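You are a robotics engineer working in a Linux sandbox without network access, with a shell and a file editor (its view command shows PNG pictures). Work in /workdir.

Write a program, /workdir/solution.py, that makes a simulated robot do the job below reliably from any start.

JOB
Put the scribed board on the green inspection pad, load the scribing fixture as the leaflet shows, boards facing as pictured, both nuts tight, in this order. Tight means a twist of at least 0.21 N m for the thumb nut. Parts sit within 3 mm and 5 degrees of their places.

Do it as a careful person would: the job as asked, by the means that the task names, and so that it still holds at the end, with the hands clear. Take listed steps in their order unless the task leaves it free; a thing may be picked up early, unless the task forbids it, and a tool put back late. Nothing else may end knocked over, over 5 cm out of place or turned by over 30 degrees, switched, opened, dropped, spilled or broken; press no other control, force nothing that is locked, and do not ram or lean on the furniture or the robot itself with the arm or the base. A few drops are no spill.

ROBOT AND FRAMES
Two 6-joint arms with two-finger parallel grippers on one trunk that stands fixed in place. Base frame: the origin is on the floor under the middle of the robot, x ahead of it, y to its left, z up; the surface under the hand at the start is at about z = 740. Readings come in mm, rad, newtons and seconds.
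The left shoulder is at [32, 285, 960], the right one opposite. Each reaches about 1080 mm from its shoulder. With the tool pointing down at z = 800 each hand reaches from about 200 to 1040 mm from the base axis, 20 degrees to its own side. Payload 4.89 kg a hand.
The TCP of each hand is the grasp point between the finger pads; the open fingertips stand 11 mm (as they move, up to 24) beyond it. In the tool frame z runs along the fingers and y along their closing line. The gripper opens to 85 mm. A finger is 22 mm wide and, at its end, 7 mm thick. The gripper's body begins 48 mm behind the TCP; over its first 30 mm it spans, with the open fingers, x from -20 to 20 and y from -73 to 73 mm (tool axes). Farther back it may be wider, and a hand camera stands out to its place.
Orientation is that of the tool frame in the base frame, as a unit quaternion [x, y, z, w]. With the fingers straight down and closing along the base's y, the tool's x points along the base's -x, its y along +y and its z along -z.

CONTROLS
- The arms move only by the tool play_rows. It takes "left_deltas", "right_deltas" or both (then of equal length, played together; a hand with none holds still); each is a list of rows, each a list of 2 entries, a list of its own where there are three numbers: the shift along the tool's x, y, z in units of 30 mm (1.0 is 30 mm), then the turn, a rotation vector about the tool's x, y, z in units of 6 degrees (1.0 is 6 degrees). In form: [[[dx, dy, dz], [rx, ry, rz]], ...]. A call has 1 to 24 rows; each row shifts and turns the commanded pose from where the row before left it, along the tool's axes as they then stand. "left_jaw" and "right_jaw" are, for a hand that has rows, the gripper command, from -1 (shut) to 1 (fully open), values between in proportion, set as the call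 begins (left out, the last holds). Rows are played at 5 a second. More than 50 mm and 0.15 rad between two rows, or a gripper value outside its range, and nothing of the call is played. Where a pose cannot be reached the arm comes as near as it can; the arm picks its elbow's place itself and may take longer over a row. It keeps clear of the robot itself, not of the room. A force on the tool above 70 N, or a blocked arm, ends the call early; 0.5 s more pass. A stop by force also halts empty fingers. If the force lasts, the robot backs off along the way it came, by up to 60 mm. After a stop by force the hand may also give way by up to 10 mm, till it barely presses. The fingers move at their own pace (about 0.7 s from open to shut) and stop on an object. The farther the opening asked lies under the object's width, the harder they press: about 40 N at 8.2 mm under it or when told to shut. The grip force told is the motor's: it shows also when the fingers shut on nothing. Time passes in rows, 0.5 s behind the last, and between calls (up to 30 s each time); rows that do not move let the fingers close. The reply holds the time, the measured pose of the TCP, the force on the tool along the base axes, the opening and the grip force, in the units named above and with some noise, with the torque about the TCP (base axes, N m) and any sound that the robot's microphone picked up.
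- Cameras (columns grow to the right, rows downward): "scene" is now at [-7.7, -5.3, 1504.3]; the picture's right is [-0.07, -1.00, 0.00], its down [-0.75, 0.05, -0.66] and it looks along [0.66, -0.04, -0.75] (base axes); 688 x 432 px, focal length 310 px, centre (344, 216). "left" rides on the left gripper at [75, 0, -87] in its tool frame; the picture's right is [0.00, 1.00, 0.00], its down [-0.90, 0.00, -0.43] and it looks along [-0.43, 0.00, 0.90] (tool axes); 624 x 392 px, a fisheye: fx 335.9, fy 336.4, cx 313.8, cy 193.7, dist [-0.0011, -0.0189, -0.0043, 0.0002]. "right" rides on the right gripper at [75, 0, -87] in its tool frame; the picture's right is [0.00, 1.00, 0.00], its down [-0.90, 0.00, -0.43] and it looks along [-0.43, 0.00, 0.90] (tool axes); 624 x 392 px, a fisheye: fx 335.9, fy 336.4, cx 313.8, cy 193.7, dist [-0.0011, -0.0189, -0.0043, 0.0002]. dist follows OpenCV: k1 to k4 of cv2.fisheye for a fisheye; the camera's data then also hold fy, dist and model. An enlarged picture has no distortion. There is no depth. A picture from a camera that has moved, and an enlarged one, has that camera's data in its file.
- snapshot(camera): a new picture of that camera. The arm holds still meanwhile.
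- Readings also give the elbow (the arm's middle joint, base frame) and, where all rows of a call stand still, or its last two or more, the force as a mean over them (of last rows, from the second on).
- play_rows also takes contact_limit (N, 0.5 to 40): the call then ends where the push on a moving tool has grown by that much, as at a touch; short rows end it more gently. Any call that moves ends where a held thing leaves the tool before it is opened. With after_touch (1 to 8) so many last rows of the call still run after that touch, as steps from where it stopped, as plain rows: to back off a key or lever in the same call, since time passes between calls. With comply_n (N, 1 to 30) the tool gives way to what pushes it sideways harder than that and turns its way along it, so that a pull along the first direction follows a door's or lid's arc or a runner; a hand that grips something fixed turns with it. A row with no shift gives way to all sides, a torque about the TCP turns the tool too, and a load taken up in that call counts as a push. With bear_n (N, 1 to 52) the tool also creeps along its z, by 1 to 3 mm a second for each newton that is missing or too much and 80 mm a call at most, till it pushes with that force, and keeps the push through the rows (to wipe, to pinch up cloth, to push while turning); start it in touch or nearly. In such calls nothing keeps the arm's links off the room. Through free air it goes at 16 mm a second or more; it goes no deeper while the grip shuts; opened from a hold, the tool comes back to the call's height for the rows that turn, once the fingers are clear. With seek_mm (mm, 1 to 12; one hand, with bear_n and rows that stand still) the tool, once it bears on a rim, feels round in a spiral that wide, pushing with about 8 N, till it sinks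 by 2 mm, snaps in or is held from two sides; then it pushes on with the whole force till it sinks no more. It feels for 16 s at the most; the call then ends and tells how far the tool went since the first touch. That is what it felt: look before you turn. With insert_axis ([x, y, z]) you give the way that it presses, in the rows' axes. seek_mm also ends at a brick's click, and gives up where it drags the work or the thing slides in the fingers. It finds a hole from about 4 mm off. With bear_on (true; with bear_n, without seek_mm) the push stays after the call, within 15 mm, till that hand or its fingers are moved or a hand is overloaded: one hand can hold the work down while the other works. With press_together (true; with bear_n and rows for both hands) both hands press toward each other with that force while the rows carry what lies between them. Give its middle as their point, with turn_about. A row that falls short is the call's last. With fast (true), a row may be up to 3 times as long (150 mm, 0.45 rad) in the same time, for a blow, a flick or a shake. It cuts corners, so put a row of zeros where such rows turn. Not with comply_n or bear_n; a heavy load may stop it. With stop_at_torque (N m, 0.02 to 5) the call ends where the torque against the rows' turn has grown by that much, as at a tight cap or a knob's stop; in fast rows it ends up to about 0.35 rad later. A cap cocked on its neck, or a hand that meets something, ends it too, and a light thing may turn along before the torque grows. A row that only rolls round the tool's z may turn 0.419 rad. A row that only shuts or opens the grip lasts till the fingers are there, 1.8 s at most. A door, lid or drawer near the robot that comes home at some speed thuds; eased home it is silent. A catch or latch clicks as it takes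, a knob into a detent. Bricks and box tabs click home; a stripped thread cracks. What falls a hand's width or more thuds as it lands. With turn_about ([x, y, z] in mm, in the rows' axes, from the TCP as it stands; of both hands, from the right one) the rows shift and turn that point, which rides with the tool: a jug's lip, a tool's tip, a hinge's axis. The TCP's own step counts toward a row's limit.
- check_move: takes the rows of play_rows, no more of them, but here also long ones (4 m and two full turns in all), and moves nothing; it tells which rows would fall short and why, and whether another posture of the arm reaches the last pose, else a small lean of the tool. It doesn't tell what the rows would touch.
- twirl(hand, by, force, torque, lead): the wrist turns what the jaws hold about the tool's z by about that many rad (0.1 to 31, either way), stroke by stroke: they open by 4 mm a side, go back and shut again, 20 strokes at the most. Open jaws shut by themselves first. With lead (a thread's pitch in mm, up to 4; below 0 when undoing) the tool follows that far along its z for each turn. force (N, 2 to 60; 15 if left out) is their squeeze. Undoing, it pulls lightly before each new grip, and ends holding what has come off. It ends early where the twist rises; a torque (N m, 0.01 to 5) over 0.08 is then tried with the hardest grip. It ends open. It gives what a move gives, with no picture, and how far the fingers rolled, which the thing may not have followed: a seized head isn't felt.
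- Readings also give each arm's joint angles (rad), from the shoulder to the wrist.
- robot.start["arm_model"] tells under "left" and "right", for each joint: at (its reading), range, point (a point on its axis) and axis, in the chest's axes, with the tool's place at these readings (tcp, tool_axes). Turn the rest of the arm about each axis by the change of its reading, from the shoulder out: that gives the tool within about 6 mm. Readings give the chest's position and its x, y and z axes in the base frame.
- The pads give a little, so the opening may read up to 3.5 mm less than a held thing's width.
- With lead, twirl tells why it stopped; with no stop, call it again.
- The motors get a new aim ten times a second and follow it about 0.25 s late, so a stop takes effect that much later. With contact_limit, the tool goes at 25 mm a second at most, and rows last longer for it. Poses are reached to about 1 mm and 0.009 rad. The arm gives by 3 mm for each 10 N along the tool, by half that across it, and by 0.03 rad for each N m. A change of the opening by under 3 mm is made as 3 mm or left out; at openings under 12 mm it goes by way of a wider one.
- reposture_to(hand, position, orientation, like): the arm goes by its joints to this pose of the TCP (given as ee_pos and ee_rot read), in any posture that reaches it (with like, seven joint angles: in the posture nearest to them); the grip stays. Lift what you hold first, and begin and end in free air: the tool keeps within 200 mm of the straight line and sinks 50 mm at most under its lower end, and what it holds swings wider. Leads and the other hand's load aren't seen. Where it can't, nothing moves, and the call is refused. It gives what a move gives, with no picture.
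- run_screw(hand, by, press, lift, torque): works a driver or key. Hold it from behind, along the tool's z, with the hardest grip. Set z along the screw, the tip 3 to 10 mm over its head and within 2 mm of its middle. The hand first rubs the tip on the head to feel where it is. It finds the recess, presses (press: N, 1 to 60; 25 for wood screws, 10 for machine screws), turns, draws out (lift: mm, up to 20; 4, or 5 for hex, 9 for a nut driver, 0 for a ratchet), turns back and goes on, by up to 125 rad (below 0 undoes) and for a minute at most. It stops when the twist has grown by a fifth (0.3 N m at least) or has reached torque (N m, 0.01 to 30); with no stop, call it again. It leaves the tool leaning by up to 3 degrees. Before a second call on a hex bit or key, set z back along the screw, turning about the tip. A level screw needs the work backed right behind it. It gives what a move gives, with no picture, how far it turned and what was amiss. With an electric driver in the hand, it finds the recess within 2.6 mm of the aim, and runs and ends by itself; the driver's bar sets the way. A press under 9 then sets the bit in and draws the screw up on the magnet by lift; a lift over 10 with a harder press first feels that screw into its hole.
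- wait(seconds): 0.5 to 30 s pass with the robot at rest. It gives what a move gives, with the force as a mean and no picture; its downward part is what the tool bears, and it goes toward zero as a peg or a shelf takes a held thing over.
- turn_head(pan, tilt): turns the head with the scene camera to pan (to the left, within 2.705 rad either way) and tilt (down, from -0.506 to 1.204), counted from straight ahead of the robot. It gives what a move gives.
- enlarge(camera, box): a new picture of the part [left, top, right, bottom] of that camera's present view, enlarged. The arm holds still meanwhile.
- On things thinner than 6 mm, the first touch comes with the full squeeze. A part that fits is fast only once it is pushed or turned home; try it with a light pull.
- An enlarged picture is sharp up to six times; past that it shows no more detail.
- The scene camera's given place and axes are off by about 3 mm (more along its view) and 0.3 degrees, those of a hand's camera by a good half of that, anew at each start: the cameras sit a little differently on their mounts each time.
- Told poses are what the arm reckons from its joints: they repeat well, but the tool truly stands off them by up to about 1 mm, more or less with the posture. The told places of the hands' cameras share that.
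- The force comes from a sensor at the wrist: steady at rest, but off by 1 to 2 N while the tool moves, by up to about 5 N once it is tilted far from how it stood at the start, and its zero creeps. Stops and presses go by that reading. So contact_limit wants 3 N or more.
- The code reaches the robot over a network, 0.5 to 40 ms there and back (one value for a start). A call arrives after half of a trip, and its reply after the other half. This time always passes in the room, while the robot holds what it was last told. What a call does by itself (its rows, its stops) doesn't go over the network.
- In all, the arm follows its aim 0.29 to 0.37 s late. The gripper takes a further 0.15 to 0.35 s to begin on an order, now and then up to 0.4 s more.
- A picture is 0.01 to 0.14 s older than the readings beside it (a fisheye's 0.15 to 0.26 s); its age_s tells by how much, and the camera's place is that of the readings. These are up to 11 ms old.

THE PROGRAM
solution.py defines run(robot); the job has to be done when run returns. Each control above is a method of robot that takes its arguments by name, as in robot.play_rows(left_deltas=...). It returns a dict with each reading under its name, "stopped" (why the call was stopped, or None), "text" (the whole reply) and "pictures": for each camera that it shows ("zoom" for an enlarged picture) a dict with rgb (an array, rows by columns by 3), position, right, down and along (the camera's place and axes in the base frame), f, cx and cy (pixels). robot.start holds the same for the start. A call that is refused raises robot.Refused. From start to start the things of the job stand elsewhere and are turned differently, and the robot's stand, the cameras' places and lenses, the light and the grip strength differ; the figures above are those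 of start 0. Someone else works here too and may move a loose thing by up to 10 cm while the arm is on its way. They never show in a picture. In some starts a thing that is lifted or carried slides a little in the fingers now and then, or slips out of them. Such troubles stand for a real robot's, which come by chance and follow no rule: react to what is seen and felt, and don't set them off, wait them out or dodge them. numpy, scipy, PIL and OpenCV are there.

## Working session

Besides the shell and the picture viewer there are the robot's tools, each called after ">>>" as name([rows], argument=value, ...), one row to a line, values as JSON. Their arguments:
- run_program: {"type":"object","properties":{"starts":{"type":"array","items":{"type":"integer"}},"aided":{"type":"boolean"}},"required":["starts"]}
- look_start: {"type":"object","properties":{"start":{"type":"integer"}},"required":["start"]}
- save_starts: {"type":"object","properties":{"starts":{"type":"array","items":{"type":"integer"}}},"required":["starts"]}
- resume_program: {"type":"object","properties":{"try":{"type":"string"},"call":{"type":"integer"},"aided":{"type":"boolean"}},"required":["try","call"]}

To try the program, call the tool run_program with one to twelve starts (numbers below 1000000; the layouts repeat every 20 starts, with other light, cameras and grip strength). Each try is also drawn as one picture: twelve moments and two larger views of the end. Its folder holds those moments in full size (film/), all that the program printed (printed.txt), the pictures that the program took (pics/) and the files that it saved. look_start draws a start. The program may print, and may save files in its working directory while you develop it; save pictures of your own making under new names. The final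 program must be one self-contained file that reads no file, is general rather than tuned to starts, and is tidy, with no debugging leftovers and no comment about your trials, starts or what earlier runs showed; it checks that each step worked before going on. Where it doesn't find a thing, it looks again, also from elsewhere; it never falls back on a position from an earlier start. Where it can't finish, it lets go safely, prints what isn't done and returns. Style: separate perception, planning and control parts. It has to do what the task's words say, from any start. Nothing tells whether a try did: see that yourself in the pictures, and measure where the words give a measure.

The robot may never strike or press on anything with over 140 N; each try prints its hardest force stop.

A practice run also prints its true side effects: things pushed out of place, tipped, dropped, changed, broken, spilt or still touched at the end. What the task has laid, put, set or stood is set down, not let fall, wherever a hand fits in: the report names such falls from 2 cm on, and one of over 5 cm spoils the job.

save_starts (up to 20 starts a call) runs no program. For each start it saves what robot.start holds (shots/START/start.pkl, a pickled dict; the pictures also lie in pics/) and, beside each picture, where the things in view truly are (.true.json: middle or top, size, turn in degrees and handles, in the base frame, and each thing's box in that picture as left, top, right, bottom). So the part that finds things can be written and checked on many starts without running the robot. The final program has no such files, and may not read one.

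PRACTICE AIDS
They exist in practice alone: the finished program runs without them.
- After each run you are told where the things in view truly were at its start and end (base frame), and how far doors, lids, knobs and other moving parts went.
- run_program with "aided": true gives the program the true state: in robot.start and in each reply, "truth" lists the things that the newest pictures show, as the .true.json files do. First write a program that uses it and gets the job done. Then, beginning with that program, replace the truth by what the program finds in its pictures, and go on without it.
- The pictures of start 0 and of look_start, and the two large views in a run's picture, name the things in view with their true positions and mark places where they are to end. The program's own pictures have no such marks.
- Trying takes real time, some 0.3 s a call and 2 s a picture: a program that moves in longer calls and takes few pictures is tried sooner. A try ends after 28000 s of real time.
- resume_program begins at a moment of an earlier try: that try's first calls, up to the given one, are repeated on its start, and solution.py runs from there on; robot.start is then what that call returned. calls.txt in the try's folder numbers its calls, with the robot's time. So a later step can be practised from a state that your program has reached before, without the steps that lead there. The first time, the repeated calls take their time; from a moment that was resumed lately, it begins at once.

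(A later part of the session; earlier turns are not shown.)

```bash
cd /workdir && cat src/30_planning.py
```

```text
# =============================================================================
# Planning: routes, grasps and free places
# =============================================================================

TRAVEL_Z = TABLE_Z + 110.0
LOOK_Z, CLOSE_Z = TABLE_Z + 170.0, TABLE_Z + 125.0
PAIR, TRIANGLE = ((0, -40), (0, 40)), ((0, -40), (0, 40), (-50, 0))
PARKING = {"left": (440.0, 400.0, TABLE_Z + 360.0), "right": (440.0, -430.0, TABLE_Z + 360.0)}

# The last, slow stretch on a part's way down to its place.
LEAD_IN = {BOARD.name: 7.0, SCRIBED.name: 10.0, PIN.name: 16.0, MASK.name: 32.0, NUT.name: 11.5}


def hand_pose(position, yaw=0.0):
    return pose(position, yaw) @ POINT_DOWN


def hand_yaw(tool):
    return yaw_of(tool @ POINT_DOWN)


def lean_of(tool):
    return tilt_of(tool @ POINT_DOWN)


class Arm:
    """What the arm's model tells about a pose of the tool: wrist, last joint and reach."""

    def __init__(self, model, chest):
        points, side = np.add(model["point"], chest), np.array(model["axis"][1])
        tool = pose(np.add(model["tcp"], chest))
        tool[:3, :3] = np.transpose(model["tool_axes"])
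        last_link = apply(inverse(tool), points[-2])
        self.base, self.back, self.link = points[0], last_link[2], np.hypot(*last_link[:2])
        self.offset = (points[-2] - self.base) @ side
        self.reach = sum(np.linalg.norm(np.cross(points[j] - points[i], side)) for i, j in ((1, 3), (3, 4)))
        self.sense = np.sign(model["axis"][-1][2])
        self.limit = min(np.abs(model["range"][-1]))
        self.zero = model["at"][-1] - self.sense * self._roll(tool)

    def _heading(self, tool):
        x, y, _ = apply(tool, (0, 0, self.back)) - self.base
        return np.arctan2(y, x) - np.arcsin(np.clip(self.offset / np.hypot(x, y), -1, 1))

    def _roll(self, tool):
        x, y, _ = pose(yaw=self._heading(tool))[:3, 1] @ tool[:3, :3]
        return np.arctan2(-x, y)

    def last_joint(self, tool):
        return wrap(self.zero + self.sense * self._roll(tool))

    def wrist_points(self, tool):
        """Middles of the wrist's outer and inner housing, and of the forearm's end."""
        outer, side = apply(tool, (0, 0, self.back)), pose(yaw=self._heading(tool))[:3, 1]
        ahead = np.cross(tool[:3, 2], side)
        inner = outer - self.link * ahead / np.linalg.norm(ahead)
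        return np.array([outer, inner, inner - self.offset * side])

    def spare_reach(self, tool):
        return np.hypot(self.reach, self.offset) - np.linalg.norm(self.wrist_points(tool)[1] - self.base)

    def yaw_change(self, start, end):
        """The turn from one pose to another that does not cross the last joint's stop."""
        return (self.sense * (self.last_joint(end) - self.last_joint(start)) +
                self._heading(end) - self._heading(start))


# ---- What is in the way

def slab_points(half, top, centre=(0.0, 0.0), spacing=0.7):
    x, y = np.meshgrid(*(np.linspace(-h, h, int(2 * h / spacing) + 2) for h in half))
    return np.column_stack([x.ravel() + centre[0], y.ravel() + centre[1], np.full(x.size, top)])


def disc_points(radius, top, centre=(0.0, 0.0), spacing=0.7):
    points = slab_points((radius, radius), top, centre, spacing)
    return points[np.linalg.norm(points[:, :2] - centre, axis=1) <= radius + spacing / 2]


@lru_cache
def fixture_points():
    """Points on the fixture's upper surfaces, in its own frame."""
    fence = (FENCE_X[1] - FENCE_X[0]) / 2, BASE_HALF[1]
    return np.vstack([slab_points(BASE_HALF, BASE_TOP), slab_points(fence, FENCE_TOP, (np.mean(FENCE_X), 0))] +
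                     [slab_points((11, 9), -NEST_HEIGHT + 8, (0, y)) for y in (-147, 147)] +
                     [slab_points(NEST_HALF, 0.0, nest) for nest in NESTS] +
                     [disc_points(1.75, GUIDE_TOP, pin) for pin in GUIDE_PINS] +
                     [disc_points(BUSH_RADIUS, BUSH_TOP, bush) for bush in BUSHES] +
                     [disc_points(SPACER_RADIUS, SPACER_TOP, stud) for stud in STUDS] +
                     [disc_points(3.0, STUD_TOP, stud) for stud in STUDS])


def stand_points(board):
    """Points on the pedestal that a board lay on, and on the feed plate round it."""
    return apply(board, np.vstack([slab_points(NEST_HALF, -BOARD_THICKNESS),
                                   slab_points((40, 36), BASE_TOP - BOARD_THICKNESS)]))


def part_points(kind, frame, spacing=0.7):
    """Points that fill a part."""
    half_x, half_y, height = kind.size
    if kind in (NUT, PIN):
        depths = np.linspace(0, -height, int(height / spacing) + 2)
        return apply(frame, np.vstack([disc_points(half_x, z, spacing=min(spacing, 2.0)) for z in depths]))
    faces = [slab_points((half_x, half_y), z, spacing=spacing) for z in (0.0, -height)]
    return apply(frame, np.vstack(faces + [slab_points(HANDLE_HALF, HANDLE_HEIGHT, spacing=spacing)] * (kind is MASK)))


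def box_surfaces(boxes, spacing):
    surfaces = []
    for low, high in boxes:
        ticks = [np.linspace(a, b, int(np.ceil((b - a) / spacing)) + 1) for a, b in zip(low, high)]
        grid = np.stack(np.meshgrid(*ticks), -1).reshape(-1, 3)
        surfaces.append(grid[np.any((grid == low) | (grid == high), axis=1)])
    return np.vstack(surfaces)


@lru_cache
def finger_points(*openings):
    return box_surfaces([box for opening in openings for box in finger_boxes(opening)], 3.7)


@lru_cache
def body_points():
    return box_surfaces(BODY_BOXES + [CAMERA_BOX], 12.0)


class Relief:
    """Heights of what stands on the table, on a grid of 1 mm."""

    def __init__(self, points):
        self._maps = {0: np.full((int(np.ptp(FIELD_X)), int(np.ptp(FIELD_Y))), TABLE_Z, np.float32)}
        np.maximum.at(self._maps[0], self._cells(points), points[:, 2].astype(np.float32))

    @staticmethod
    def _cells(points):
        return tuple(np.clip(np.round(points[:, axis] - low), 0, high - low - 1).astype(int)
                     for axis, (low, high) in enumerate((FIELD_X, FIELD_Y)))

    def gap(self, points, margin):
        """How far the points stay above all within a margin of them; a negative one overlooks thin things."""
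        if margin not in self._maps:
            shape = cv2.getStructuringElement(cv2.MORPH_ELLIPSE if margin < 10 else cv2.MORPH_RECT,
                                              (2 * abs(margin) + 1,) * 2)
            self._maps[margin] = (cv2.dilate if margin > 0 else cv2.erode)(self._maps[0], shape)
        return float((points[:, 2] - self._maps[margin][self._cells(points)]).min())

    def room(self, points):
        """Level distance from each point to the nearest thing on the table."""
        return cv2.distanceTransform(np.uint8(self._maps[0] <= TABLE_Z), cv2.DIST_L2, 3)[self._cells(points)]


def leaflet_clearance(tool, fixture, load=0.0):
    """Distance from the hand, its camera and a load of that radius to the leaflet's zone."""
    x, y, z = (apply(inverse(fixture) @ tool, HAND_BALLS) + (0, 0, NEST_HEIGHT)).T
    gaps = np.max([LEAFLET_FOOT + LEAFLET_SLOPE * z - x, LEAFLET_SPAN[0] - y, y - LEAFLET_SPAN[1],
                   z - LEAFLET_HEIGHT], axis=0)
    return min((gaps - HAND_RADII).min(), gaps[0] - load)


def wall_clearance(tool, arm, fixture):
    """Distances from hand and wrist to the wall behind and to the wall on the left."""
    balls = np.vstack([apply(tool, HAND_BALLS), arm.wrist_points(tool)]) - fixture[:3, 3]
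    return (WALL_X, WALL_Y) - (balls[:, :2] + np.append(HAND_RADII, [WRIST_RADIUS] * 3)[:, None]).max(0)


def ease(tool, arm, fixture):
    """How well a pose suits the arm: each margin that it lacks counts against it, and so do turn and lean."""
    other_hand = PARKING["right" if arm.base[1] > 0 else "left"]
    margins = [(200, arm.limit - abs(arm.last_joint(tool)) - 0.12),
               (2, arm.spare_reach(tool) - 20),
               (0.3, leaflet_clearance(tool, fixture) - 20),
               (3, wall_clearance(tool, arm, fixture).min()),
               (1, np.linalg.norm((arm.wrist_points(tool) - other_hand)[:, :2], axis=1).min() - 210),
               (5, tool[2, 0])]
    return sum(weight * min(margin, 0) for weight, margin in margins) - 0.5 * abs(hand_yaw(tool)) - 2 * lean_of(tool)


def overlap(tool, openings, relief, arm):
    """How far the hand would have to stay higher to be clear of all on the table."""
    return -min(0.0, relief.gap(apply(tool, finger_points(*openings)), 1),
                relief.gap(apply(tool, body_points()), 8) - 4, relief.gap(arm.wrist_points(tool), 50) - WRIST_RADIUS)


# ---- Routes

def interpolate(start, end, arm, step, turn_step):
    """Poses after start up to end, on a straight line."""
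    yaw_change = arm.yaw_change(start, end)
    lean = turn_between(start, pose(yaw=-yaw_change) @ end)
    shift = end[:3, 3] - start[:3, 3]
    count = int(np.ceil(max(np.linalg.norm(shift) / step,
                            (abs(yaw_change) + np.linalg.norm(lean)) / turn_step, 1)))
    poses = []
    for share in np.arange(1, count + 1) / count:
        between = pose(yaw=share * yaw_change) @ pose(turn=share * lean) @ start
        between[:3, 3] = start[:3, 3] + share * shift
        poses.append(between)
    return poses


def route(start, end, arm, fixture, radius=0.0, height=TRAVEL_Z):
    """Waypoints up, across and down; the crossing is drawn back from leaflet and walls as needed."""
    height = max(height, min(start[2, 3], end[2, 3]))
    up, over = (raised(p, max(0.0, height - p[2, 3])) for p in (start, end))
    if fixture is not None and (distance(start, end) > 25 or abs(arm.yaw_change(start, end)) > 0.1):
        room = np.min([wall_clearance(p, arm, fixture) for p in interpolate(up, over, arm, 50.0, 0.25)], axis=0)
        farthest = min(max(up[0, 3], over[0, 3]) + min(room[0], 0), fixture[0, 3] + WALL_X - radius - 30)
        for lane in np.arange(farthest, FIELD_X[0], -15.0):
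            back, ahead = (shifted(p, (min(0.0, lane - p[0, 3]), min(room[1], 0), 0)) for p in (up, over))
            crossing = [back] + interpolate(back, ahead, arm, 25.0, 0.25)
            if min(leaflet_clearance(p, fixture, radius) for p in crossing) >= 5:
                return [up, back, ahead, over, end]
    return [up, over, end]


def carrying_route(start, end, load, relief, arm, fixture):
    """A route on which hand and load pass just clear of what lies below."""
    points = np.vstack([finger_points(load.width)[::4], body_points()[::3], part_points(load.kind, load.pose, 6.0)])
    height, radius = 0.0, np.hypot(*load.kind.size[:2])
    for _ in range(3):
        crossing = route(start, end, arm, fixture, radius, height)[:-1]
        for first, second in zip(crossing, crossing[1:]):
            for tool in [first] + interpolate(first, second, arm, 12.0, 0.1):
                swept = apply(tool, points)
                gap = min(relief.gap(swept, 14), swept[:, 2].min() - TABLE_Z - FEED_HEIGHT)
                height = max(height, tool[2, 3] - gap + 9)
    return route(start, end, arm, fixture, radius, height)


def look_poses(place, arm, fixture, height=LOOK_Z, offsets=PAIR):
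    """Poses from which the hand's camera sees a place and what lies round it."""
    tools = [hand_pose((place[0] - 10 + x, place[1] + y, height)) for x, y in offsets]
    while True:
        behind, beside = np.min([wall_clearance(tool, arm, fixture) for tool in tools], axis=0)
        too_far = behind < 30 or min(leaflet_clearance(tool, fixture) for tool in tools) < 15
        if not too_far and beside > 0:
            return tools
        tools = [shifted(tool, (-10 * too_far, -10 * (beside <= 0), 0)) for tool in tools]


def own_side(arm, fixture, xs, ys):
    """A grid of places on the table, counted from the fixture with y toward the arm's own side."""
    return np.array([(*(fixture[:2, 3] + (x, y * np.sign(arm.base[1]))), TABLE_Z) for x in xs for y in ys])


def search_places(arm, near, fixture):
    """Places from which a hand's looks cover its side of the table, the nearest first."""
    places = own_side(arm, fixture, range(-280, 220, 160), range(-110, 550, 160))
    return sorted(places, key=lambda place: np.linalg.norm(place - near))


# ---- Grasps

# A pair of faces to grip: a pose between them, with y along the closing line, in the part's frame.
Pinch = namedtuple("Pinch", "pose width merit")
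# A way to hold a part: the tool's pose in the part's frame.
# touch: the fingertips are to go on till they meet what the part lies on.
Hold = namedtuple("Hold", "pose width merit touch")
Grasp = namedtuple("Grasp", "pose width opening touch")
# What a hand holds: the part's pose in the tool frame.
Load = namedtuple("Load", "kind pose width")

# Quarter turns from upright in which a part can be put down, with their merit.
RESTS = {PIN.name: {0: 0, 2: 0, 1: -12, -1: -12}, NUT.name: {0: 0, 1: -12, -1: -12, 2: -24}}


def pinches(kind):
    if kind is MASK:
        return [Pinch(pose((0, 0, HANDLE_HEIGHT), yaw + np.pi / 2), 2 * HANDLE_HALF[0], 0.0) for yaw in HALF_TURNS]
    if kind is NUT:
        return [Pinch(pose((0, 0, -NUT_RIM / 2), yaw), 2 * NUT_RADIUS, 0.0) for yaw in ANY_TURN]
    if kind is PIN:
        by_the_ends = pose((4.2, 0, -PIN_LENGTH / 2), turn=(0, -np.pi / 2, 0))
        return ([Pinch(pose((0, 0, -z), yaw), 2 * PIN_RADIUS, -0.2 * abs(z - 20))
                 for yaw in ANY_TURN for z in (12, 20, 28)] +
                [Pinch(by_the_ends @ pose((0, y, 0), yaw + np.pi / 2), PIN_LENGTH, -0.5 * abs(y))
                 for yaw in HALF_TURNS for y in range(-9, 10, 3)])
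    return ([Pinch(pose((x, 0, 0), yaw), 2 * BOARD_HALF[1], -0.2 * abs(x))
             for yaw in HALF_TURNS for x in range(-20, 21, 5)] +
            [Pinch(pose((0, y, 0), yaw + np.pi / 2), 2 * BOARD_HALF[0], -2 - 0.2 * abs(y))
             for yaw in HALF_TURNS for y in range(-12, 13, 4)])


def approaches(kind):
    """Leans about the closing line, with how far the fingertips go past the pinch, and their merit.

    A board on a bare top can be held only by the pads' corners, with the hand leaning.
    """
    if kind is MASK:
        return [(0.0, HANDLE_HEIGHT - 3, 0.0)]
    if kind in (PIN, NUT):
        straight = [(0.0, 0.0, 10.0)] if kind is PIN else [(0.0, depth, 10 + 0.5 * depth) for depth in (5, 2, -1)]
        return straight + [(lean, depth, 0.5 * depth) for lean in degrees(30, 331, 15)
                           for depth in ((4.2, 2.5) if kind is PIN else (8.0, 4.0))]
    return ([(0.0, depth, 8 + 0.5 * depth) for depth in ((6.0, 4.0) if kind is SCRIBED else (8.5, 6.0, 4.0))] +
            [(lean, depth, 1.5 * depth - 5) for lean in np.radians([-45, -25, 25, 45]) for depth in (5.0, 3.0, 1.4)])


def holds(kind, part):
    """The ways to hold a part that lies so, with the hand coming from above."""
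    ways = approaches(kind)
    leans = {lean: pose(turn=(0, lean, 0)) @ POINT_DOWN for lean, _, _ in ways}
    for pinch in pinches(kind):
        for lean, depth, merit in ways:
            turned = pinch.pose @ leans[lean]
            down = -part[2, :3] @ turned[:3, :3]
            if down[2] < 0.48 or abs(down[1]) > 0.75:
                continue
            corner = np.array([FINGER_HALF_WIDTH * np.sign(down[0]) * bool(lean), 0, tip_reach(pinch.width)])
            way = down * (1, 0, 1) / np.hypot(down[0], down[2]) if lean else np.array([0, 0, 1.0])
            yield Hold(turned @ pose(depth * way - corner), pinch.width, pinch.merit + merit, bool(lean) and depth < 4.5)


def rests(load):
    """Poses of the tool, with their merit, at which its load rests on a level top at the origin."""
    if abs(load.pose[1, 2]) > 0.7:
        return
    closing_along_y = pose(yaw=np.arctan2(*load.pose[1, :2]))
    for quarters, merit in RESTS.get(load.kind.name, {0: 0}).items():
        part = pose(turn=(0, quarters * np.pi / 2, 0))
        box = box_points(load.kind, part, 0.0)
        tool = shifted(part, -np.append(box.mean(0)[:2], box[:, 2].min())) @ closing_along_y @ inverse(load.pose)
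        if tool[2, 2] < -0.48 and apply(tool, body_points())[:, 2].min() > 6:
            yield tool, merit


def plan_placing(load, goal, arm, fixture):
    """Of the tool's poses that have the load at its goal, the one that suits the arm best."""
    return max((goal @ pose(yaw=yaw) @ inverse(load.pose) for yaw in load.kind.twins),
               key=lambda tool: ease(tool, arm, fixture))


def can_place(load, tool, relief, arm):
    """Whether the hand can bring its load in at this pose, and let it go."""
    if load.kind in (BOARD, SCRIBED):
        return lean_of(tool) < 1.0 and (load.kind is SCRIBED or
                                        overlap(tool, (load.width, load.width + 6), relief, arm) < 0.5)
    return lean_of(tool) < 0.12


def plan_grasp(kind, part, goal, relief, arm, fixture, failed):
    """The best grasp, by its hold, its room, and how it suits the arm here and at the goal."""
    best, best_merit = None, -np.inf
    for hold in sorted(holds(kind, part), key=lambda hold: -hold.merit):
        tool, load = part @ hold.pose, Load(kind, inverse(hold.pose), hold.width)
        merit = hold.merit - 10 * sum(np.linalg.norm(turn_between(tool, other)) < 0.3 and distance(tool, other) < 8
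                                      for other in failed)
        if merit > best_merit:
            merit += ease(tool, arm, fixture)
        if merit > best_merit:
            merit += max((worth for _, worth in rests(load)), default=-30)
        if merit > best_merit and kind is BOARD:
            there = goal @ hold.pose
            merit += (2 * ease(there, arm, fixture) - 15 * (not can_place(load, there, relief, arm)) -
                      4 * (relief.gap(apply(there, finger_points(hold.width, hold.width + 6)), 3) < -0.5))
        for play in (12.0, 6.0):
            if merit <= best_merit:
                break
            openings = hold.width, hold.width + play
            fingers = apply(tool, finger_points(*openings))
            total = (merit - 12 * overlap(tool, openings, relief, arm) - 0.15 * (12 - play) -
                     sum(cost for margin, cost in ((2, 4), (4, 2), (7, 1)) if relief.gap(fingers, margin) < -0.5))
            if total > best_merit:
                best, best_merit = Grasp(tool, *openings, hold.touch or relief.gap(fingers, 1) < 1.0), total
    return best


def approach(kind, part, grasp):
    """The direction in which the fingers come down beside a part, and from how far back."""
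    closing = grasp.pose[:3, 1]
    way_in = closing * closing[2] - (0, 0, 1)
    way_in /= np.linalg.norm(way_in)
    tips = apply(grasp.pose, finger_points(grasp.width))
    return way_in, (part_points(kind, part, 5.0)[:, 2].max() + 12 - tips[:, 2].min()) / -way_in[2]


def as_held(kind, part, width):
    """The load of a hand; a round part's frame is spun to have its y along the closing line."""
    return Load(kind, part @ pose(yaw=-np.arctan2(*part[1, :2]) * (kind in (PIN, NUT))), width)


def plan_setting_down(load, tool, relief, arm, fixture):
    """The tool's pose with its load put down on a bare stretch of the table nearby, upright if it can be."""
    spots = own_side(arm, fixture, range(-240, 20, 20), range(-60, 400, 20))
    room = relief.room(spots) - np.hypot(*load.kind.size[:2])
    spot = spots[np.argmax(np.minimum(room, 60) - 0.05 * np.linalg.norm(spots - tool[:3, 3], axis=1))]
    options = [(pose(spot, yaw) @ rest, merit) for rest, merit in rests(load) for yaw in degrees(0, 360, 15)]
    return max(options or [(hand_pose(spot + (0, 0, tip_reach(load.width))), 0)],
               key=lambda option: option[1] + ease(option[0], arm, fixture) -
               overlap(raised(option[0], 10), (load.width + 11,), relief, arm))[0]


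# ---- Judging what is seen

def resting(kind, frame, relief):
    """A measured pose without the small errors that would leave the part askew or afloat."""
    if tilt_of(frame) < ASKEW:
        frame = levelled(frame)
    elif kind is PIN and tilt_of(frame) > LYING:
        middle = pose(middle_of(PIN))
        rocked = [frame @ middle @ pose(turn=(0, angle, 0)) @ inverse(middle) for angle in degrees(-10, 11, 1)]
        frame = max(rocked, key=lambda pin: relief.gap(part_points(PIN, pin, 2.0), -1) - 2 * abs(pin[2, 2] - frame[2, 2]))
    points = part_points(kind, frame, 2.0)
    sunk, afloat = -relief.gap(points, -2), relief.gap(points, 1)
    least = 0.2 if kind is PIN else 1.0
    return raised(frame, sunk if least < sunk < 5 else -afloat if least < afloat < 5 else 0.0)


def is_seated(kind, part, goal):
    twist = min(abs(wrap(yaw_of(part) - yaw_of(goal) - yaw)) for yaw in kind.twins)
    return (distance(part, goal) < (2.8 if kind is SCRIBED else 2.2) and abs(part[2, 3] - goal[2, 3]) < 2.0 and
            tilt_of(part) < 0.06 and twist < 0.06)


def is_same(kind, seen, known):
    """Whether what is seen from afar is a part whose pose is known; only boards can lie on each other."""
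    offset = middle_of(kind, seen) - middle_of(kind, known)
    if kind in (BOARD, SCRIBED):
        return np.hypot(*offset[:2]) < 4 and abs(offset[2]) < 5 and tilt_of(inverse(known) @ seen) < 0.09
    return np.linalg.norm(offset) < 9


def on_stand(board, fixture):
    """Whether a board lies on one of the feed plate's pedestals."""
    return (tilt_of(board) < ASKEW and abs(board[2, 3] - TABLE_Z - FEED_HEIGHT - BOARD_THICKNESS) < 2.5 and
            distance(board, fixture) > 180)


def in_the_way(nut, fixture, pad):
    """Whether a loose nut lies where boards, mask or the scribed board have to go."""
    return bool(in_rectangles(*apply(inverse(fixture), nut[:3, 3])[:2], [(0, 0, *BASE_HALF)], NUT_RADIUS + 3) or
                distance(nut, pad) < 60)
```

```bash
cd /workdir && cat src/40_control.py
```

```text
# =============================================================================
# Control: cameras and hands
# =============================================================================

STILL = [[0.0, 0.0, 0.0], [0.0, 0.0, 0.0]]


class Trouble(Exception):
    """A step went wrong, and may be tried again."""


class Impasse(Exception):
    """The job cannot be finished."""


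class Camera:
    """Takes enlarged pictures of places in the room."""

    def __init__(self, robot, name):
        self.robot, self.name = robot, name
        self.lens = robot.start["pictures"][name]
        self.gains = white_balance(self.lens)
        self.mount = np.eye(4)

    def view(self, told, points, tool=None, opening=None):
        """A view that covers the points as far as the camera, at its told pose, can."""
        size = np.array(self.lens["rgb"].shape[1::-1])
        pixels = to_pixels(self.lens, apply(inverse(told @ self.mount), points))
        low, high = np.clip(pixels.min(0), 0, size), np.clip(pixels.max(0), 0, size)
        half = np.maximum((high - low) / 2, 45)
        middle = np.clip((low + high) / 2, half, size - half)
        box = [int(round(value)) for value in (*(middle - half), *(middle + half))]
        picture = self.robot.enlarge(camera=self.name, box=box)["pictures"]["zoom"]
        return View(picture, self.gains, self.mount, tool, opening)


class Hand:
    """One arm with its gripper and camera.

    aim is the pose last asked of it; load is what it holds.
    """

    def __init__(self, robot, side):
        self.robot, self.side = robot, side
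        self._read(robot.start)
        self.aim = self.pose
        self.load = None
        self.arm = Arm(robot.start["arm_model"][side], np.array(robot.start["chest position"]))
        self.camera = Camera(robot, side)
        self._camera_in_tool = inverse(self.pose) @ camera_pose(self.camera.lens)

    def _read(self, reply):
        self.pose = pose(reply[f"{self.side}_ee_pos"],
                         turn=Rotation.from_quat(reply[f"{self.side}_ee_rot"]).as_rotvec())
        self.force = np.array(reply[f"{self.side}_wrist_force"])
        self.opening = reply[f"{self.side}_opening"]
        self.grip_force = reply[f"{self.side}_grasp_force"]
        return reply["stopped"]

    def _play(self, rows, **options):
        """Play rows in as many calls as it takes; returns why they stopped, if they did."""
        for first in range(0, len(rows), 24):
            stopped = self._read(self.robot.play_rows(**{f"{self.side}_deltas": rows[first:first + 24]}, **options))
            if stopped:
                self.aim = self.pose
                return stopped
        return None

    def follow(self, waypoints, step=40.0, **options):
        """Go through the waypoints in straight lines; returns why it stopped, if it did."""
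        rows = []
        for waypoint in waypoints:
            if np.allclose(waypoint, self.aim, atol=1e-4):
                continue
            for target in interpolate(self.aim, waypoint, self.arm, step, 0.14):
                delta = inverse(self.aim) @ target
                rows.append([(delta[:3, 3] / 30.0).tolist(),
                             (turn_between(np.eye(4), delta) / np.radians(6.0)).tolist()])
                self.aim = target
        return self._play(rows + [STILL], **options)

    def _miss(self):
        return np.linalg.norm(self.pose[:3, 3] - self.aim[:3, 3])

    def move(self, waypoints, step=40.0):
        """Follow waypoints through free air."""
        stopped = self.follow(waypoints, step)
        if not stopped and self._miss() > 4:
            self.rest()
        if stopped or self._miss() > 7:
            self.aim = self.pose
            raise Trouble(f"the {self.side} hand did not arrive: {stopped or 'out of reach'}")

    def settle(self, target):
        """Move to a pose nearby, and correct till the readings agree with it."""
        self.move([target], 10.0)
        for _ in range(3):
            miss = np.abs(self.pose[:3, 3] - target[:3, 3])
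            if miss[:2].max() < 0.56 and np.abs(turn_between(self.pose, target)).max() < 0.006:
                break
            self.aim = self.pose
            self.move([target], 10.0)

    def feel(self, target, limit=4.0, step=1.5):
        """Move slowly toward a pose; returns whether something stopped the hand first."""
        return bool(self.follow([target], step, contact_limit=limit))

    def press(self, force, **options):
        """Push on along the tool, giving way to the sides."""
        self._play([STILL] * 7, bear_n=force, **options)
        self.rest()
        self.aim = self.pose

    def grips(self, width):
        return abs(self.opening - width) < 3.5 and self.grip_force > 5

    def holds_load(self):
        return self.load is not None and self.grips(self.load.width)

    def jaws(self, opening):
        self._play([STILL], **{f"{self.side}_jaw": float(np.clip(opening / 42.5 - 1, -1, 1))})
        self.rest()

    def rest(self):
        self._read(self.robot.wait(seconds=0.5))

    def twirl(self, **options):
        """Turn what is between the jaws; returns why it stopped, if it did."""
        stopped = self._read(self.robot.twirl(hand=self.side, **options))
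        self.aim = self.pose
        return stopped

    def view(self, points):
        return self.camera.view(self.pose @ self._camera_in_tool, points, self.pose, self.opening)
```

```bash
cd /workdir && head -c 29000 src/50_task.py
```

```text
# =============================================================================
# The job
# =============================================================================

ATTEMPTS = 8
# The twist asked of each call that turns a nut; the later ones suit a weak grip.
TWISTS = (0.3,) * 4 + (0.26,) * 2 + (0.23,) * 2


class Bench:
    """What is known of the work place: the fixture, and where the other things were last seen."""

    def __init__(self, robot, hands):
        self.robot, self.hands = robot, hands
        self.camera = Camera(robot, "scene")
        self.fixture = None
        self.seen = {kind.name: [] for kind in KINDS}
        self.placed = []
        self.stands = []

    def park(self, but=None):
        for hand in self.hands:
            parked = hand_pose(PARKING[hand.side])
            if hand is not but and not np.allclose(hand.aim, parked):
                hand.move(route(hand.aim, parked, hand.arm, self.fixture))

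    def survey(self, kinds):
        """Look over the whole table with the head's camera, the hands out of the way."""
        self.park()
        self.robot.turn_head(pan=0.0, tilt=0.85)
        self.camera.lens = self.robot.snapshot(camera="scene")["pictures"]["scene"]
        half = np.ptp(FIELD_X) / 2, np.ptp(FIELD_Y) / 6
        centres = [np.array([np.mean(FIELD_X), np.mean(FIELD_Y) + side * 2 * half[1], TABLE_Z]) for side in (0, -1, 1)]
        views = [self.camera.view(camera_pose(self.camera.lens), centre + corners(half[0], half[1] + 70))
                 for centre in centres]

        def matches(pattern, height, apart):
            found = [(item, view) for view, centre in zip(views, centres)
                     for item in match(view, pattern, centre + (0, 0, height), np.add(half, 10), apart)]
            return sorted(found, key=lambda pair: -pair[0].score)

        if self.fixture is None:
            found = matches(FIXTURE_PATTERN, NEST_HEIGHT, 100)
            if not found:
                raise Trouble("the fixture is not in sight")
            self.fixture = found[0][0].pose
        for kind in kinds:
            poses = []
            for item, view in matches(kind.pattern, kind.heights[0], 1.4 * min(kind.size[:2])):
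                if (on_bench(view, item.pose, self.fixture) and not self.is_fitting(kind, item.pose) and
                        all(distance(item.pose, other) > min(kind.size[:2]) for other in poses)):
                    poses.append(item.pose)
            self.seen[kind.name] = poses[:len(NESTS) + 2] if kind in (BOARD, NUT) else poses[:1]

    def is_fitting(self, kind, frame):
        """Whether what was seen from afar is a part already in its place, or a bush taken for a nut."""
        known = [part for other, part in self.placed if other is kind]
        if kind is NUT:
            known += [self.fixture @ pose((*bush, 0)) for bush in BUSHES]
        return any(distance(frame, part) < 22 for part in known)

    def note(self, kind, fits, place, half):
        """Replace what was known of a kind round a place by these fits; returns those of loose things."""
        loose = []
        for fit in fits:
            if (fit.support > DOUBTFUL and
                    not any(other is kind and is_same(kind, fit.pose, part) for other, part in self.placed) and
                    not any(is_same(kind, fit.pose, other.pose) for other in loose)):
                loose.append(fit)
        found = [fit.pose for fit in loose if fit.support >= kind.support]
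        self.seen[kind.name] = found + [frame for frame in self.seen[kind.name]
                                        if np.abs(middle_of(kind, frame) - place)[:2].max() > 0.75 * half and
                                        all(distance(frame, other) > 30 for other in found)]
        return loose

    def update(self, views, kind, place, half):
        """Correct the poses of things seen earlier near a place, if these views show them clearly."""
        for index, frame in enumerate(self.seen[kind.name]):
            if distance(frame, pose(place)) < max(kind.size) + 130:
                clear = [fit.pose for fit in recognise(views, kind, frame[:3, 3], half, self.fixture)
                         if fit.support >= CLEAR]
                self.seen[kind.name][index] = min(clear or [frame], key=lambda part: distance(part, frame))

    def forget(self, kind, frame):
        self.seen[kind.name] = [other for other in self.seen[kind.name] if distance(other, frame) > 8]

    def book(self, kind, goal, part):
        """Record that a part rests at a goal, or with None that there is none."""
        self.placed = [(other, frame) for other, frame in self.placed
                       if other is not kind or distance(frame, goal) > 8]
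        if part is not None:
            self.forget(kind, part)
            self.placed.append((kind, part))

    def relief(self, but=None):
        things = self.placed + [(kind, frame) for kind in KINDS for frame in self.seen[kind.name] if frame is not but]
        return Relief(np.vstack([apply(self.fixture, fixture_points())] + [part_points(*thing) for thing in things] +
                                [stand_points(board) for board in self.stands]))


class Worker:
    """One hand's skills. Its fixture is the fixture's pose as this hand reckons it."""

    def __init__(self, hand, bench):
        self.hand, self.bench = hand, bench
        self.fixture = None
        self.tried = []

    def travel(self, target):
        """Go to a pose, the other hand out of the way; a load is carried slowly."""
        hand, bench = self.hand, self.bench
        bench.park(but=hand)
        if hand.load is None:
            hand.move(route(hand.aim, target, hand.arm, bench.fixture))
        else:
            hand.move(carrying_route(hand.aim, target, hand.load, bench.relief(), hand.arm, bench.fixture), 20.0)

    def calibrate(self):
        """Measure the fixture and the camera's mounting from the nests' dots and one touch."""
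        hand, fixture, views = self.hand, self.bench.fixture, []
        hand.jaws(85)
        for position, yaw in (((-10, 0, 150), 0.0), ((-10, 0, 130), 1.3), ((-10, 0, 130), -1.3),
                              ((-10, -80, 110), 0.0), ((-10, 80, 110), 0.0), ((-10, 0, 90), 0.0)):
            self.travel(fixture @ hand_pose(position, yaw))
            views.append(hand.view(apply(fixture, corners(75, 100))))
        found = [locate_fixture(view, fixture) for view in views]
        if any(frame is None for frame in found):
            raise Trouble("the fixture is not where it seemed to be")
        sightings = [(view, *find_dots(view, frame)) for view, frame in zip(views, found)]
        if min(len(indices) for _, indices, _ in sightings) < 5:
            raise Trouble("the nests do not show clearly")
        mount, fixture, _ = calibrate(sightings, found[0])
        bare = np.bincount(sightings[-1][1] // 3, minlength=len(NESTS))
        hand.jaws(14)
        spot = fixture @ hand_pose((*NESTS[len(NESTS) - 1 - bare[::-1].argmax()], tip_reach(14)))
        self.travel(raised(spot, 10))
        touched = hand.feel(raised(spot, -6), step=1.0)
        hand.rest()
        height = hand.pose[2, 3] - tip_reach(hand.opening)
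        hand.move([raised(hand.aim, 30)])
        mount, fixture, miss = calibrate(sightings, raised(fixture, height - fixture[2, 3]))
        if not touched or miss > 0.2:
            raise Trouble("the fixture could not be measured")
        hand.camera.mount = mount
        self.fixture = self.bench.fixture = fixture

    # ---- Finding

    def stereo(self, place, half, height, offsets):
        """Views of a place from several sides."""
        hand, views = self.hand, []
        if hand.opening < 80:
            hand.jaws(85)
        tools = look_poses(place, hand.arm, self.fixture, height, offsets)
        for tool in sorted(tools, key=lambda tool: distance(tool, hand.pose)):
            self.travel(tool)
            views.append(hand.view(place + corners(half, half)))
        return views

    def look(self, kind, place, half=120.0):
        """Look round a place for loose things of a kind, and at what lies next to them.

        Yields their poses, the nearest first; what is unclear or lies askew gets a closer look.
        """
        bench, place = self.bench, np.append(place[:2], TABLE_Z + 20)
        views = self.stereo(place, half + 0.5 * max(kind.size[:2]) + 40 * (kind is PIN),
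                            LOOK_Z + 40 * (kind is MASK), PAIR)
        for other in (HOLDER, MASK, NUT):
            if other is not kind:
                bench.update(views, other, place, 110 if other is HOLDER else 30)
        if kind is PIN:
            fits = bench.note(PIN, standing_pins(views, bench.seen[PIN.name], bench.seen[HOLDER.name]), place, 0)
            yield from [fit.pose for fit in fits if fit.support >= PIN.support]
        fits = bench.note(kind, scan(views, kind, place, half, self.fixture), place, half)
        for fit in sorted(fits, key=lambda fit: (fit.support < kind.support,
                                                 distance(fit.pose, pose(place)) - 300 * min(fit.support, SURE))):
            if kind is PIN or kind not in (MASK, PAD) and (fit.support < kind.support or tilt_of(fit.pose) > ASKEW):
                fit = self.look_closer(kind, fit.pose)
            if fit and fit.support >= kind.support:
                yield fit.pose

    def look_closer(self, kind, rough):
        middle = middle_of(kind, rough)
        fits = scan(self.stereo(middle, 48, CLOSE_Z, TRIANGLE), kind, middle, 18, self.fixture, [rough])
        return max(self.bench.note(kind, fits, middle, 18), default=None,
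                   key=lambda fit: fit.support - 0.01 * np.linalg.norm(middle_of(kind, fit.pose) - middle))

    def places_to_look(self, kind):
        clues = (PIN, HOLDER) if kind is PIN else (kind,)
        start = self.hand.pose[:3, 3]
        for survey in (False, True):
            if survey:
                self.bench.survey(clues[-1:])
            yield from [frame[:3, 3] for clue in clues for frame in self.bench.seen[clue.name]]
        yield from search_places(self.hand.arm, start, self.fixture)

    def find(self, kind):
        arm = self.hand.arm
        for place in self.places_to_look(kind):
            if min(arm.spare_reach(tool) for tool in look_poses(place, arm, self.fixture)) > 10:
                for part in self.look(kind, place):
                    return part
        raise Impasse(f"no {kind.name} can be found")

    def inspect(self, kind, expected, guided=False):
        return measure(self.hand.view(box_points(kind, expected)), kind, expected, guided)

    def stand_over(self, goal):
        """Bring the open hand to where its camera has a place in close view."""
        hand = self.hand
        if distance(hand.pose, goal) > 25 or hand.pose[2, 3] - goal[2, 3] > 75 or lean_of(hand.pose) > 0.1:
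            self.travel(hand_pose(goal[:3, 3] + (0, 0, 60)))

    def confirm(self, kind, goal):
        """Look whether a part rests at its goal, and book the finding."""
        if self.hand.opening < 2 * min(kind.size[:2]) + 8 and kind is not MASK:
            self.hand.jaws(85)
        self.stand_over(goal)
        part = self.inspect(kind, goal, guided=True)
        seated = part is not None and is_seated(kind, part, goal)
        self.bench.book(kind, goal, part if seated else None)
        if part is not None and not seated:
            self.bench.forget(kind, part)
            self.bench.seen[kind.name].insert(0, part)
        return seated

    # ---- Picking and placing

    def pick(self, kind, seen, goal):
        hand, bench = self.hand, self.bench
        relief = bench.relief(but=seen)
        part = resting(kind, seen, relief)
        grasp = plan_grasp(kind, part, goal, relief, hand.arm, self.fixture, self.tried)
        if grasp is None:
            raise Trouble(f"the {kind.name} lies so that it cannot be gripped")
        self.tried.append(grasp.pose)
        way_in, hover = approach(kind, part, grasp)
        hand.jaws(grasp.opening)
        self.travel(shifted(grasp.pose, -hover * way_in))
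        closer = self.inspect(kind, part)
        if closer is None or distance(closer, part) > 5:
            raise Trouble(f"the {kind.name} is no longer where it was")
        closer = resting(kind, closer, relief)
        target = closer @ inverse(part) @ grasp.pose
        hand.settle(shifted(target, -hover * way_in))
        hand.feel(shifted(target, -4 * grasp.touch * way_in), step=3.0)
        if grasp.touch:
            hand.feel(shifted(target, 4 * way_in), limit=3.0, step=1.0)
        if hand.pose[2, 3] - target[2, 3] > 5:
            raise Trouble(f"the fingers do not get down to the {kind.name}")
        hand.jaws(grasp.width - (5 if kind in (BOARD, SCRIBED) else 12))
        if not hand.grips(grasp.width):
            raise Trouble(f"the {kind.name} is not between the fingers")
        hand.load = as_held(kind, inverse(hand.pose) @ closer, grasp.width)
        bench.forget(kind, seen)
        if kind is BOARD and on_stand(closer, self.fixture):
            bench.stands.append(closer)
        hand.move([raised(hand.aim, 18)], 4.5)

    def take(self, kind, goal):
        """Get a part into the hand the way its goal needs it, putting it down in between if need be."""
        hand = self.hand
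        for _ in range(4):
            self.pick(kind, self.find(kind), goal)
            if can_place(hand.load, plan_placing(hand.load, goal, hand.arm, self.fixture),
                         self.bench.relief(), hand.arm):
                return self.check_load()
            self.set_aside()
        raise Trouble(f"the {kind.name} cannot be gripped the right way")

    def check_load(self):
        """Measure anew how the load sits in the fingers; returns its pose in the room."""
        hand, kind = self.hand, self.hand.load.kind
        part = self.inspect(kind, hand.pose @ hand.load.pose, guided=True) if hand.holds_load() else None
        if part is None:
            raise Trouble(f"the {kind.name} is not held as it should be")
        hand.load = hand.load._replace(pose=inverse(hand.pose) @ part)
        return part

    def lower(self, goal, slack):
        """Bring the load down to its goal; returns whether it got there, but for some slack in height."""
        hand = self.hand
        lead_in = LEAD_IN[hand.load.kind.name]
        above = raised(plan_placing(hand.load, goal, hand.arm, self.fixture), lead_in + 8)
        if distance(hand.pose, above) > 10 or np.linalg.norm(turn_between(hand.pose, above)) > 0.2:
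            self.travel(above)
        else:
            hand.move([above], 5.0)
        self.check_load()
        target = plan_placing(hand.load, goal, hand.arm, self.fixture)
        if not can_place(hand.load, target, self.bench.relief(), hand.arm):
            raise Trouble(f"the {hand.load.kind.name} has to be gripped anew")
        hand.settle(raised(target, lead_in))
        hand.feel(raised(target, -1.5), limit=5.0, step=1.0)
        hand.rest()
        for options in ({"comply_n": 2}, {"comply_n": 2}, {"seek_mm": 4}):
            if hand.pose[2, 3] - target[2, 3] < slack or not hand.holds_load() or lean_of(target) > 0.2:
                break
            hand.press(6, **options)
        return self.check_load()[2, 3] - goal[2, 3] < slack + 0.5

    def place(self, goal, slack):
        if not any(self.lower(goal, slack) for _ in range(3)):
            raise Trouble(f"the {self.hand.load.kind.name} does not go into its place")

    def let_go(self):
        """Open and draw back, noting where the load was last."""
        hand = self.hand
        if hand.load:
            part = hand.pose @ hand.load.pose
            if not hand.holds_load():
                part = pose((*part[:2, 3], TABLE_Z))
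            self.bench.seen[hand.load.kind.name].insert(0, righted(part) if hand.load.kind is PIN else part)
        hand.jaws(min(max(hand.opening, hand.load.width if hand.load else 0) + 11, 85))
        hand.load = None
        hand.follow([raised(hand.aim, 30)], 8.0)

    def set_aside(self):
        """Put the load down on a bare stretch of the table."""
        hand = self.hand
        target = plan_setting_down(hand.load, hand.pose, self.bench.relief(), hand.arm, self.fixture)
        self.travel(raised(target, 22))
        hand.settle(raised(target, 15))
        hand.feel(raised(target, -12), step=1.5)
        self.let_go()

    def recover(self):
        """Get the hand empty and clear after a mishap."""
        hand = self.hand
        hand.rest()
        hand.aim = hand.pose
        if hand.holds_load():
            self.set_aside()
        else:
            self.let_go()

    def persist(self, action, is_done=lambda: False):
        """Try a step till it works."""
        self.tried = []
        for attempt in range(ATTEMPTS):
            try:
                if attempt:
                    self.recover()
                return (attempt and is_done()) or action()
            except Trouble as trouble:
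                print(f"Trying again: {trouble}")
                last = trouble
        raise Impasse(last)

    def fetch(self, kind, goal, slack=1.5):
        def once():
            self.take(kind, goal)
            self.place(goal, slack)
            self.let_go()
            if not self.confirm(kind, goal):
                raise Trouble(f"the {kind.name} does not rest in its place")
        self.persist(once, lambda: self.confirm(kind, goal))

    # ---- Nuts

    def nut_height(self, seat):
        """How high a nut on a stud stands over its seat, or None if the stud has none."""
        hand = self.hand
        if hand.opening < 2 * NUT_RADIUS + 10:
            hand.jaws(2 * NUT_RADIUS + 13)
        self.stand_over(seat)
        view = hand.view(box_points(NUT, raised(seat, 6), 12))
        found = [measure(view, NUT, raised(seat, height), guided=True) for height in (0, 5, 10)]
        heights = [nut[2, 3] - seat[2, 3] for nut in found if nut is not None and distance(nut, seat) < 3]
        return np.median(heights) if heights else None

    def turn_nut(self, seat, angle, twist):
        """Centre the fingers on the nut of a stud and turn it; returns whether the twist was reached."""
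        hand, height = self.hand, self.nut_height(seat)
        if height is None:
            self.bench.seen[NUT.name].insert(0, seat)
            raise Trouble("the thumb nut is not on its stud")
        tips = raised(seat, height - NUT_HEIGHT + 3.5)[:3, 3]
        target = hand_pose(tips + (0, 0, tip_reach(2 * NUT_RADIUS)), hand_yaw(hand.pose))
        hand.settle(raised(target, max(hand.pose[2, 3] - target[2, 3], 0)))
        hand.feel(target, step=3.0)
        stopped = hand.twirl(by=angle, force=15, torque=twist, lead=THREAD_PITCH * np.sign(angle))
        return "torque asked" in (stopped or "")

    def tighten(self, seat):
        """Run the nut on a stud down till it is tight on its seat; one that binds is backed off first."""
        for twist in TWISTS:
            if self.turn_nut(seat, 15, twist):
                self.let_go()
                if self.confirm(NUT, seat):
                    return
                self.turn_nut(seat, -2 * np.pi, 2 * twist)
        raise Trouble("the thumb nut does not come tight")

    def fit_nut(self, seat):
        def once():
            if self.nut_height(seat) is None:
                start = raised(seat, STUD_TOP - MASK_SEAT - 6.5)
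                self.take(NUT, start)
                self.place(start, 4.0)
                self.hand.load = None
                self.hand.twirl(by=9, force=15, torque=TWISTS[0], lead=THREAD_PITCH)
            self.tighten(seat)
        self.persist(once)


class Job:
    """The steps of the job: boards with the left hand, all else with the right."""

    def __init__(self, robot):
        hands = Hand(robot, "left"), Hand(robot, "right")
        self.bench = Bench(robot, hands)
        self.left, self.right = (Worker(hand, self.bench) for hand in hands)
        self.loaded = []
        self.steps = [("measuring the fixture", self.prepare),
                      ("clearing loose nuts away", self.clear_nuts),
                      ("the scribed board on the pad", self.unload),
                      ("six boards in the nests", self.load_boards),
                      ("two pins in the bushes", self.insert_pins),
                      ("the mask on the pins", self.lay_mask),
                      ("both nuts tight", self.fit_nuts),
                      ("a last look at the scribed board", self.unload)]

    def prepare(self):
        self.left.persist(lambda: self.bench.survey((BOARD, SCRIBED, MASK, NUT, HOLDER, PAD)))
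        for worker in (self.left, self.right):
            worker.persist(worker.calibrate)

    def clear_nuts(self):
        worker = self.right
        pad = worker.persist(lambda: worker.find(PAD))

        def clear_one():
            for nut in worker.look(NUT, apply(worker.fixture, (-20, 0, -NEST_HEIGHT)), 170):
                if in_the_way(nut, worker.fixture, pad):
                    worker.pick(NUT, nut, nut)
                    worker.set_aside()
                    return True
            return False

        for _ in range(ATTEMPTS):
            if not worker.persist(clear_one):
                return
        raise Impasse("a thumb nut stays in the way")

    def unload(self):
        worker = self.left
        for _ in range(3):
            goal = raised(worker.persist(lambda: worker.find(PAD)), BOARD_THICKNESS)
            if worker.persist(lambda: worker.confirm(SCRIBED, goal)):
                return
            worker.fetch(SCRIBED, goal, slack=7.0)
        raise Impasse("the scribed board does not stay on the pad")

    def worker_for(self, kind):
        return self.left if kind is BOARD else self.right

    def load(self, kind, seats):
        """Bring parts to their seats in the fixture, then check all that has been loaded so far."""
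        missing, checker = [(kind, pose(seat)) for seat in seats], self.worker_for(kind)
        self.loaded += missing
        for _ in range(3):
            for part, seat in missing:
                worker = self.worker_for(part)
                worker.fetch(part, worker.fixture @ seat)
            missing = [(part, seat) for part, seat in self.loaded[::-1]
                       if not checker.persist(lambda: checker.confirm(part, checker.fixture @ seat))]
            if not missing:
                return
        raise Impasse(f"a {missing[0][0].name} does not stay in its place")

    def load_boards(self):
        self.load(BOARD, [(*nest, BOARD_THICKNESS) for nest in NESTS])

    def insert_pins(self):
        self.load(PIN, [(*bush, BASE_TOP + PIN_LENGTH) for bush in BUSHES])

    def lay_mask(self):
        self.right.fetch(MASK, self.right.fixture @ pose((0, 0, MASK_SEAT)))

    def fit_nuts(self):
        """Fit both nuts, and go over the first again once the second has drawn the mask down."""
        for stud in STUDS + STUDS[:1]:
            self.right.fit_nut(self.right.fixture @ pose((*stud, MASK_SEAT + NUT_HEIGHT)))

    def run(self):
        while self.steps:
            self.steps[0][1]()
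            self.steps.pop(0)

    def stand_clear(self):
        for worker in (self.left, self.right):
            if worker.hand.load:
                worker.recover()
        self.bench.park()


def run(robot):
    job = Job(robot)
    try:
        job.run()
    except (Impasse, Trouble, robot.Refused) as reason:
        print(f"Stopped: {reason}. Not done: {'; '.join(name for name, _ in job.steps)}.")
    try:
        job.stand_clear()
    except (Trouble, robot.Refused) as reason:
        print(f"The hands are not parked: {reason}")
```

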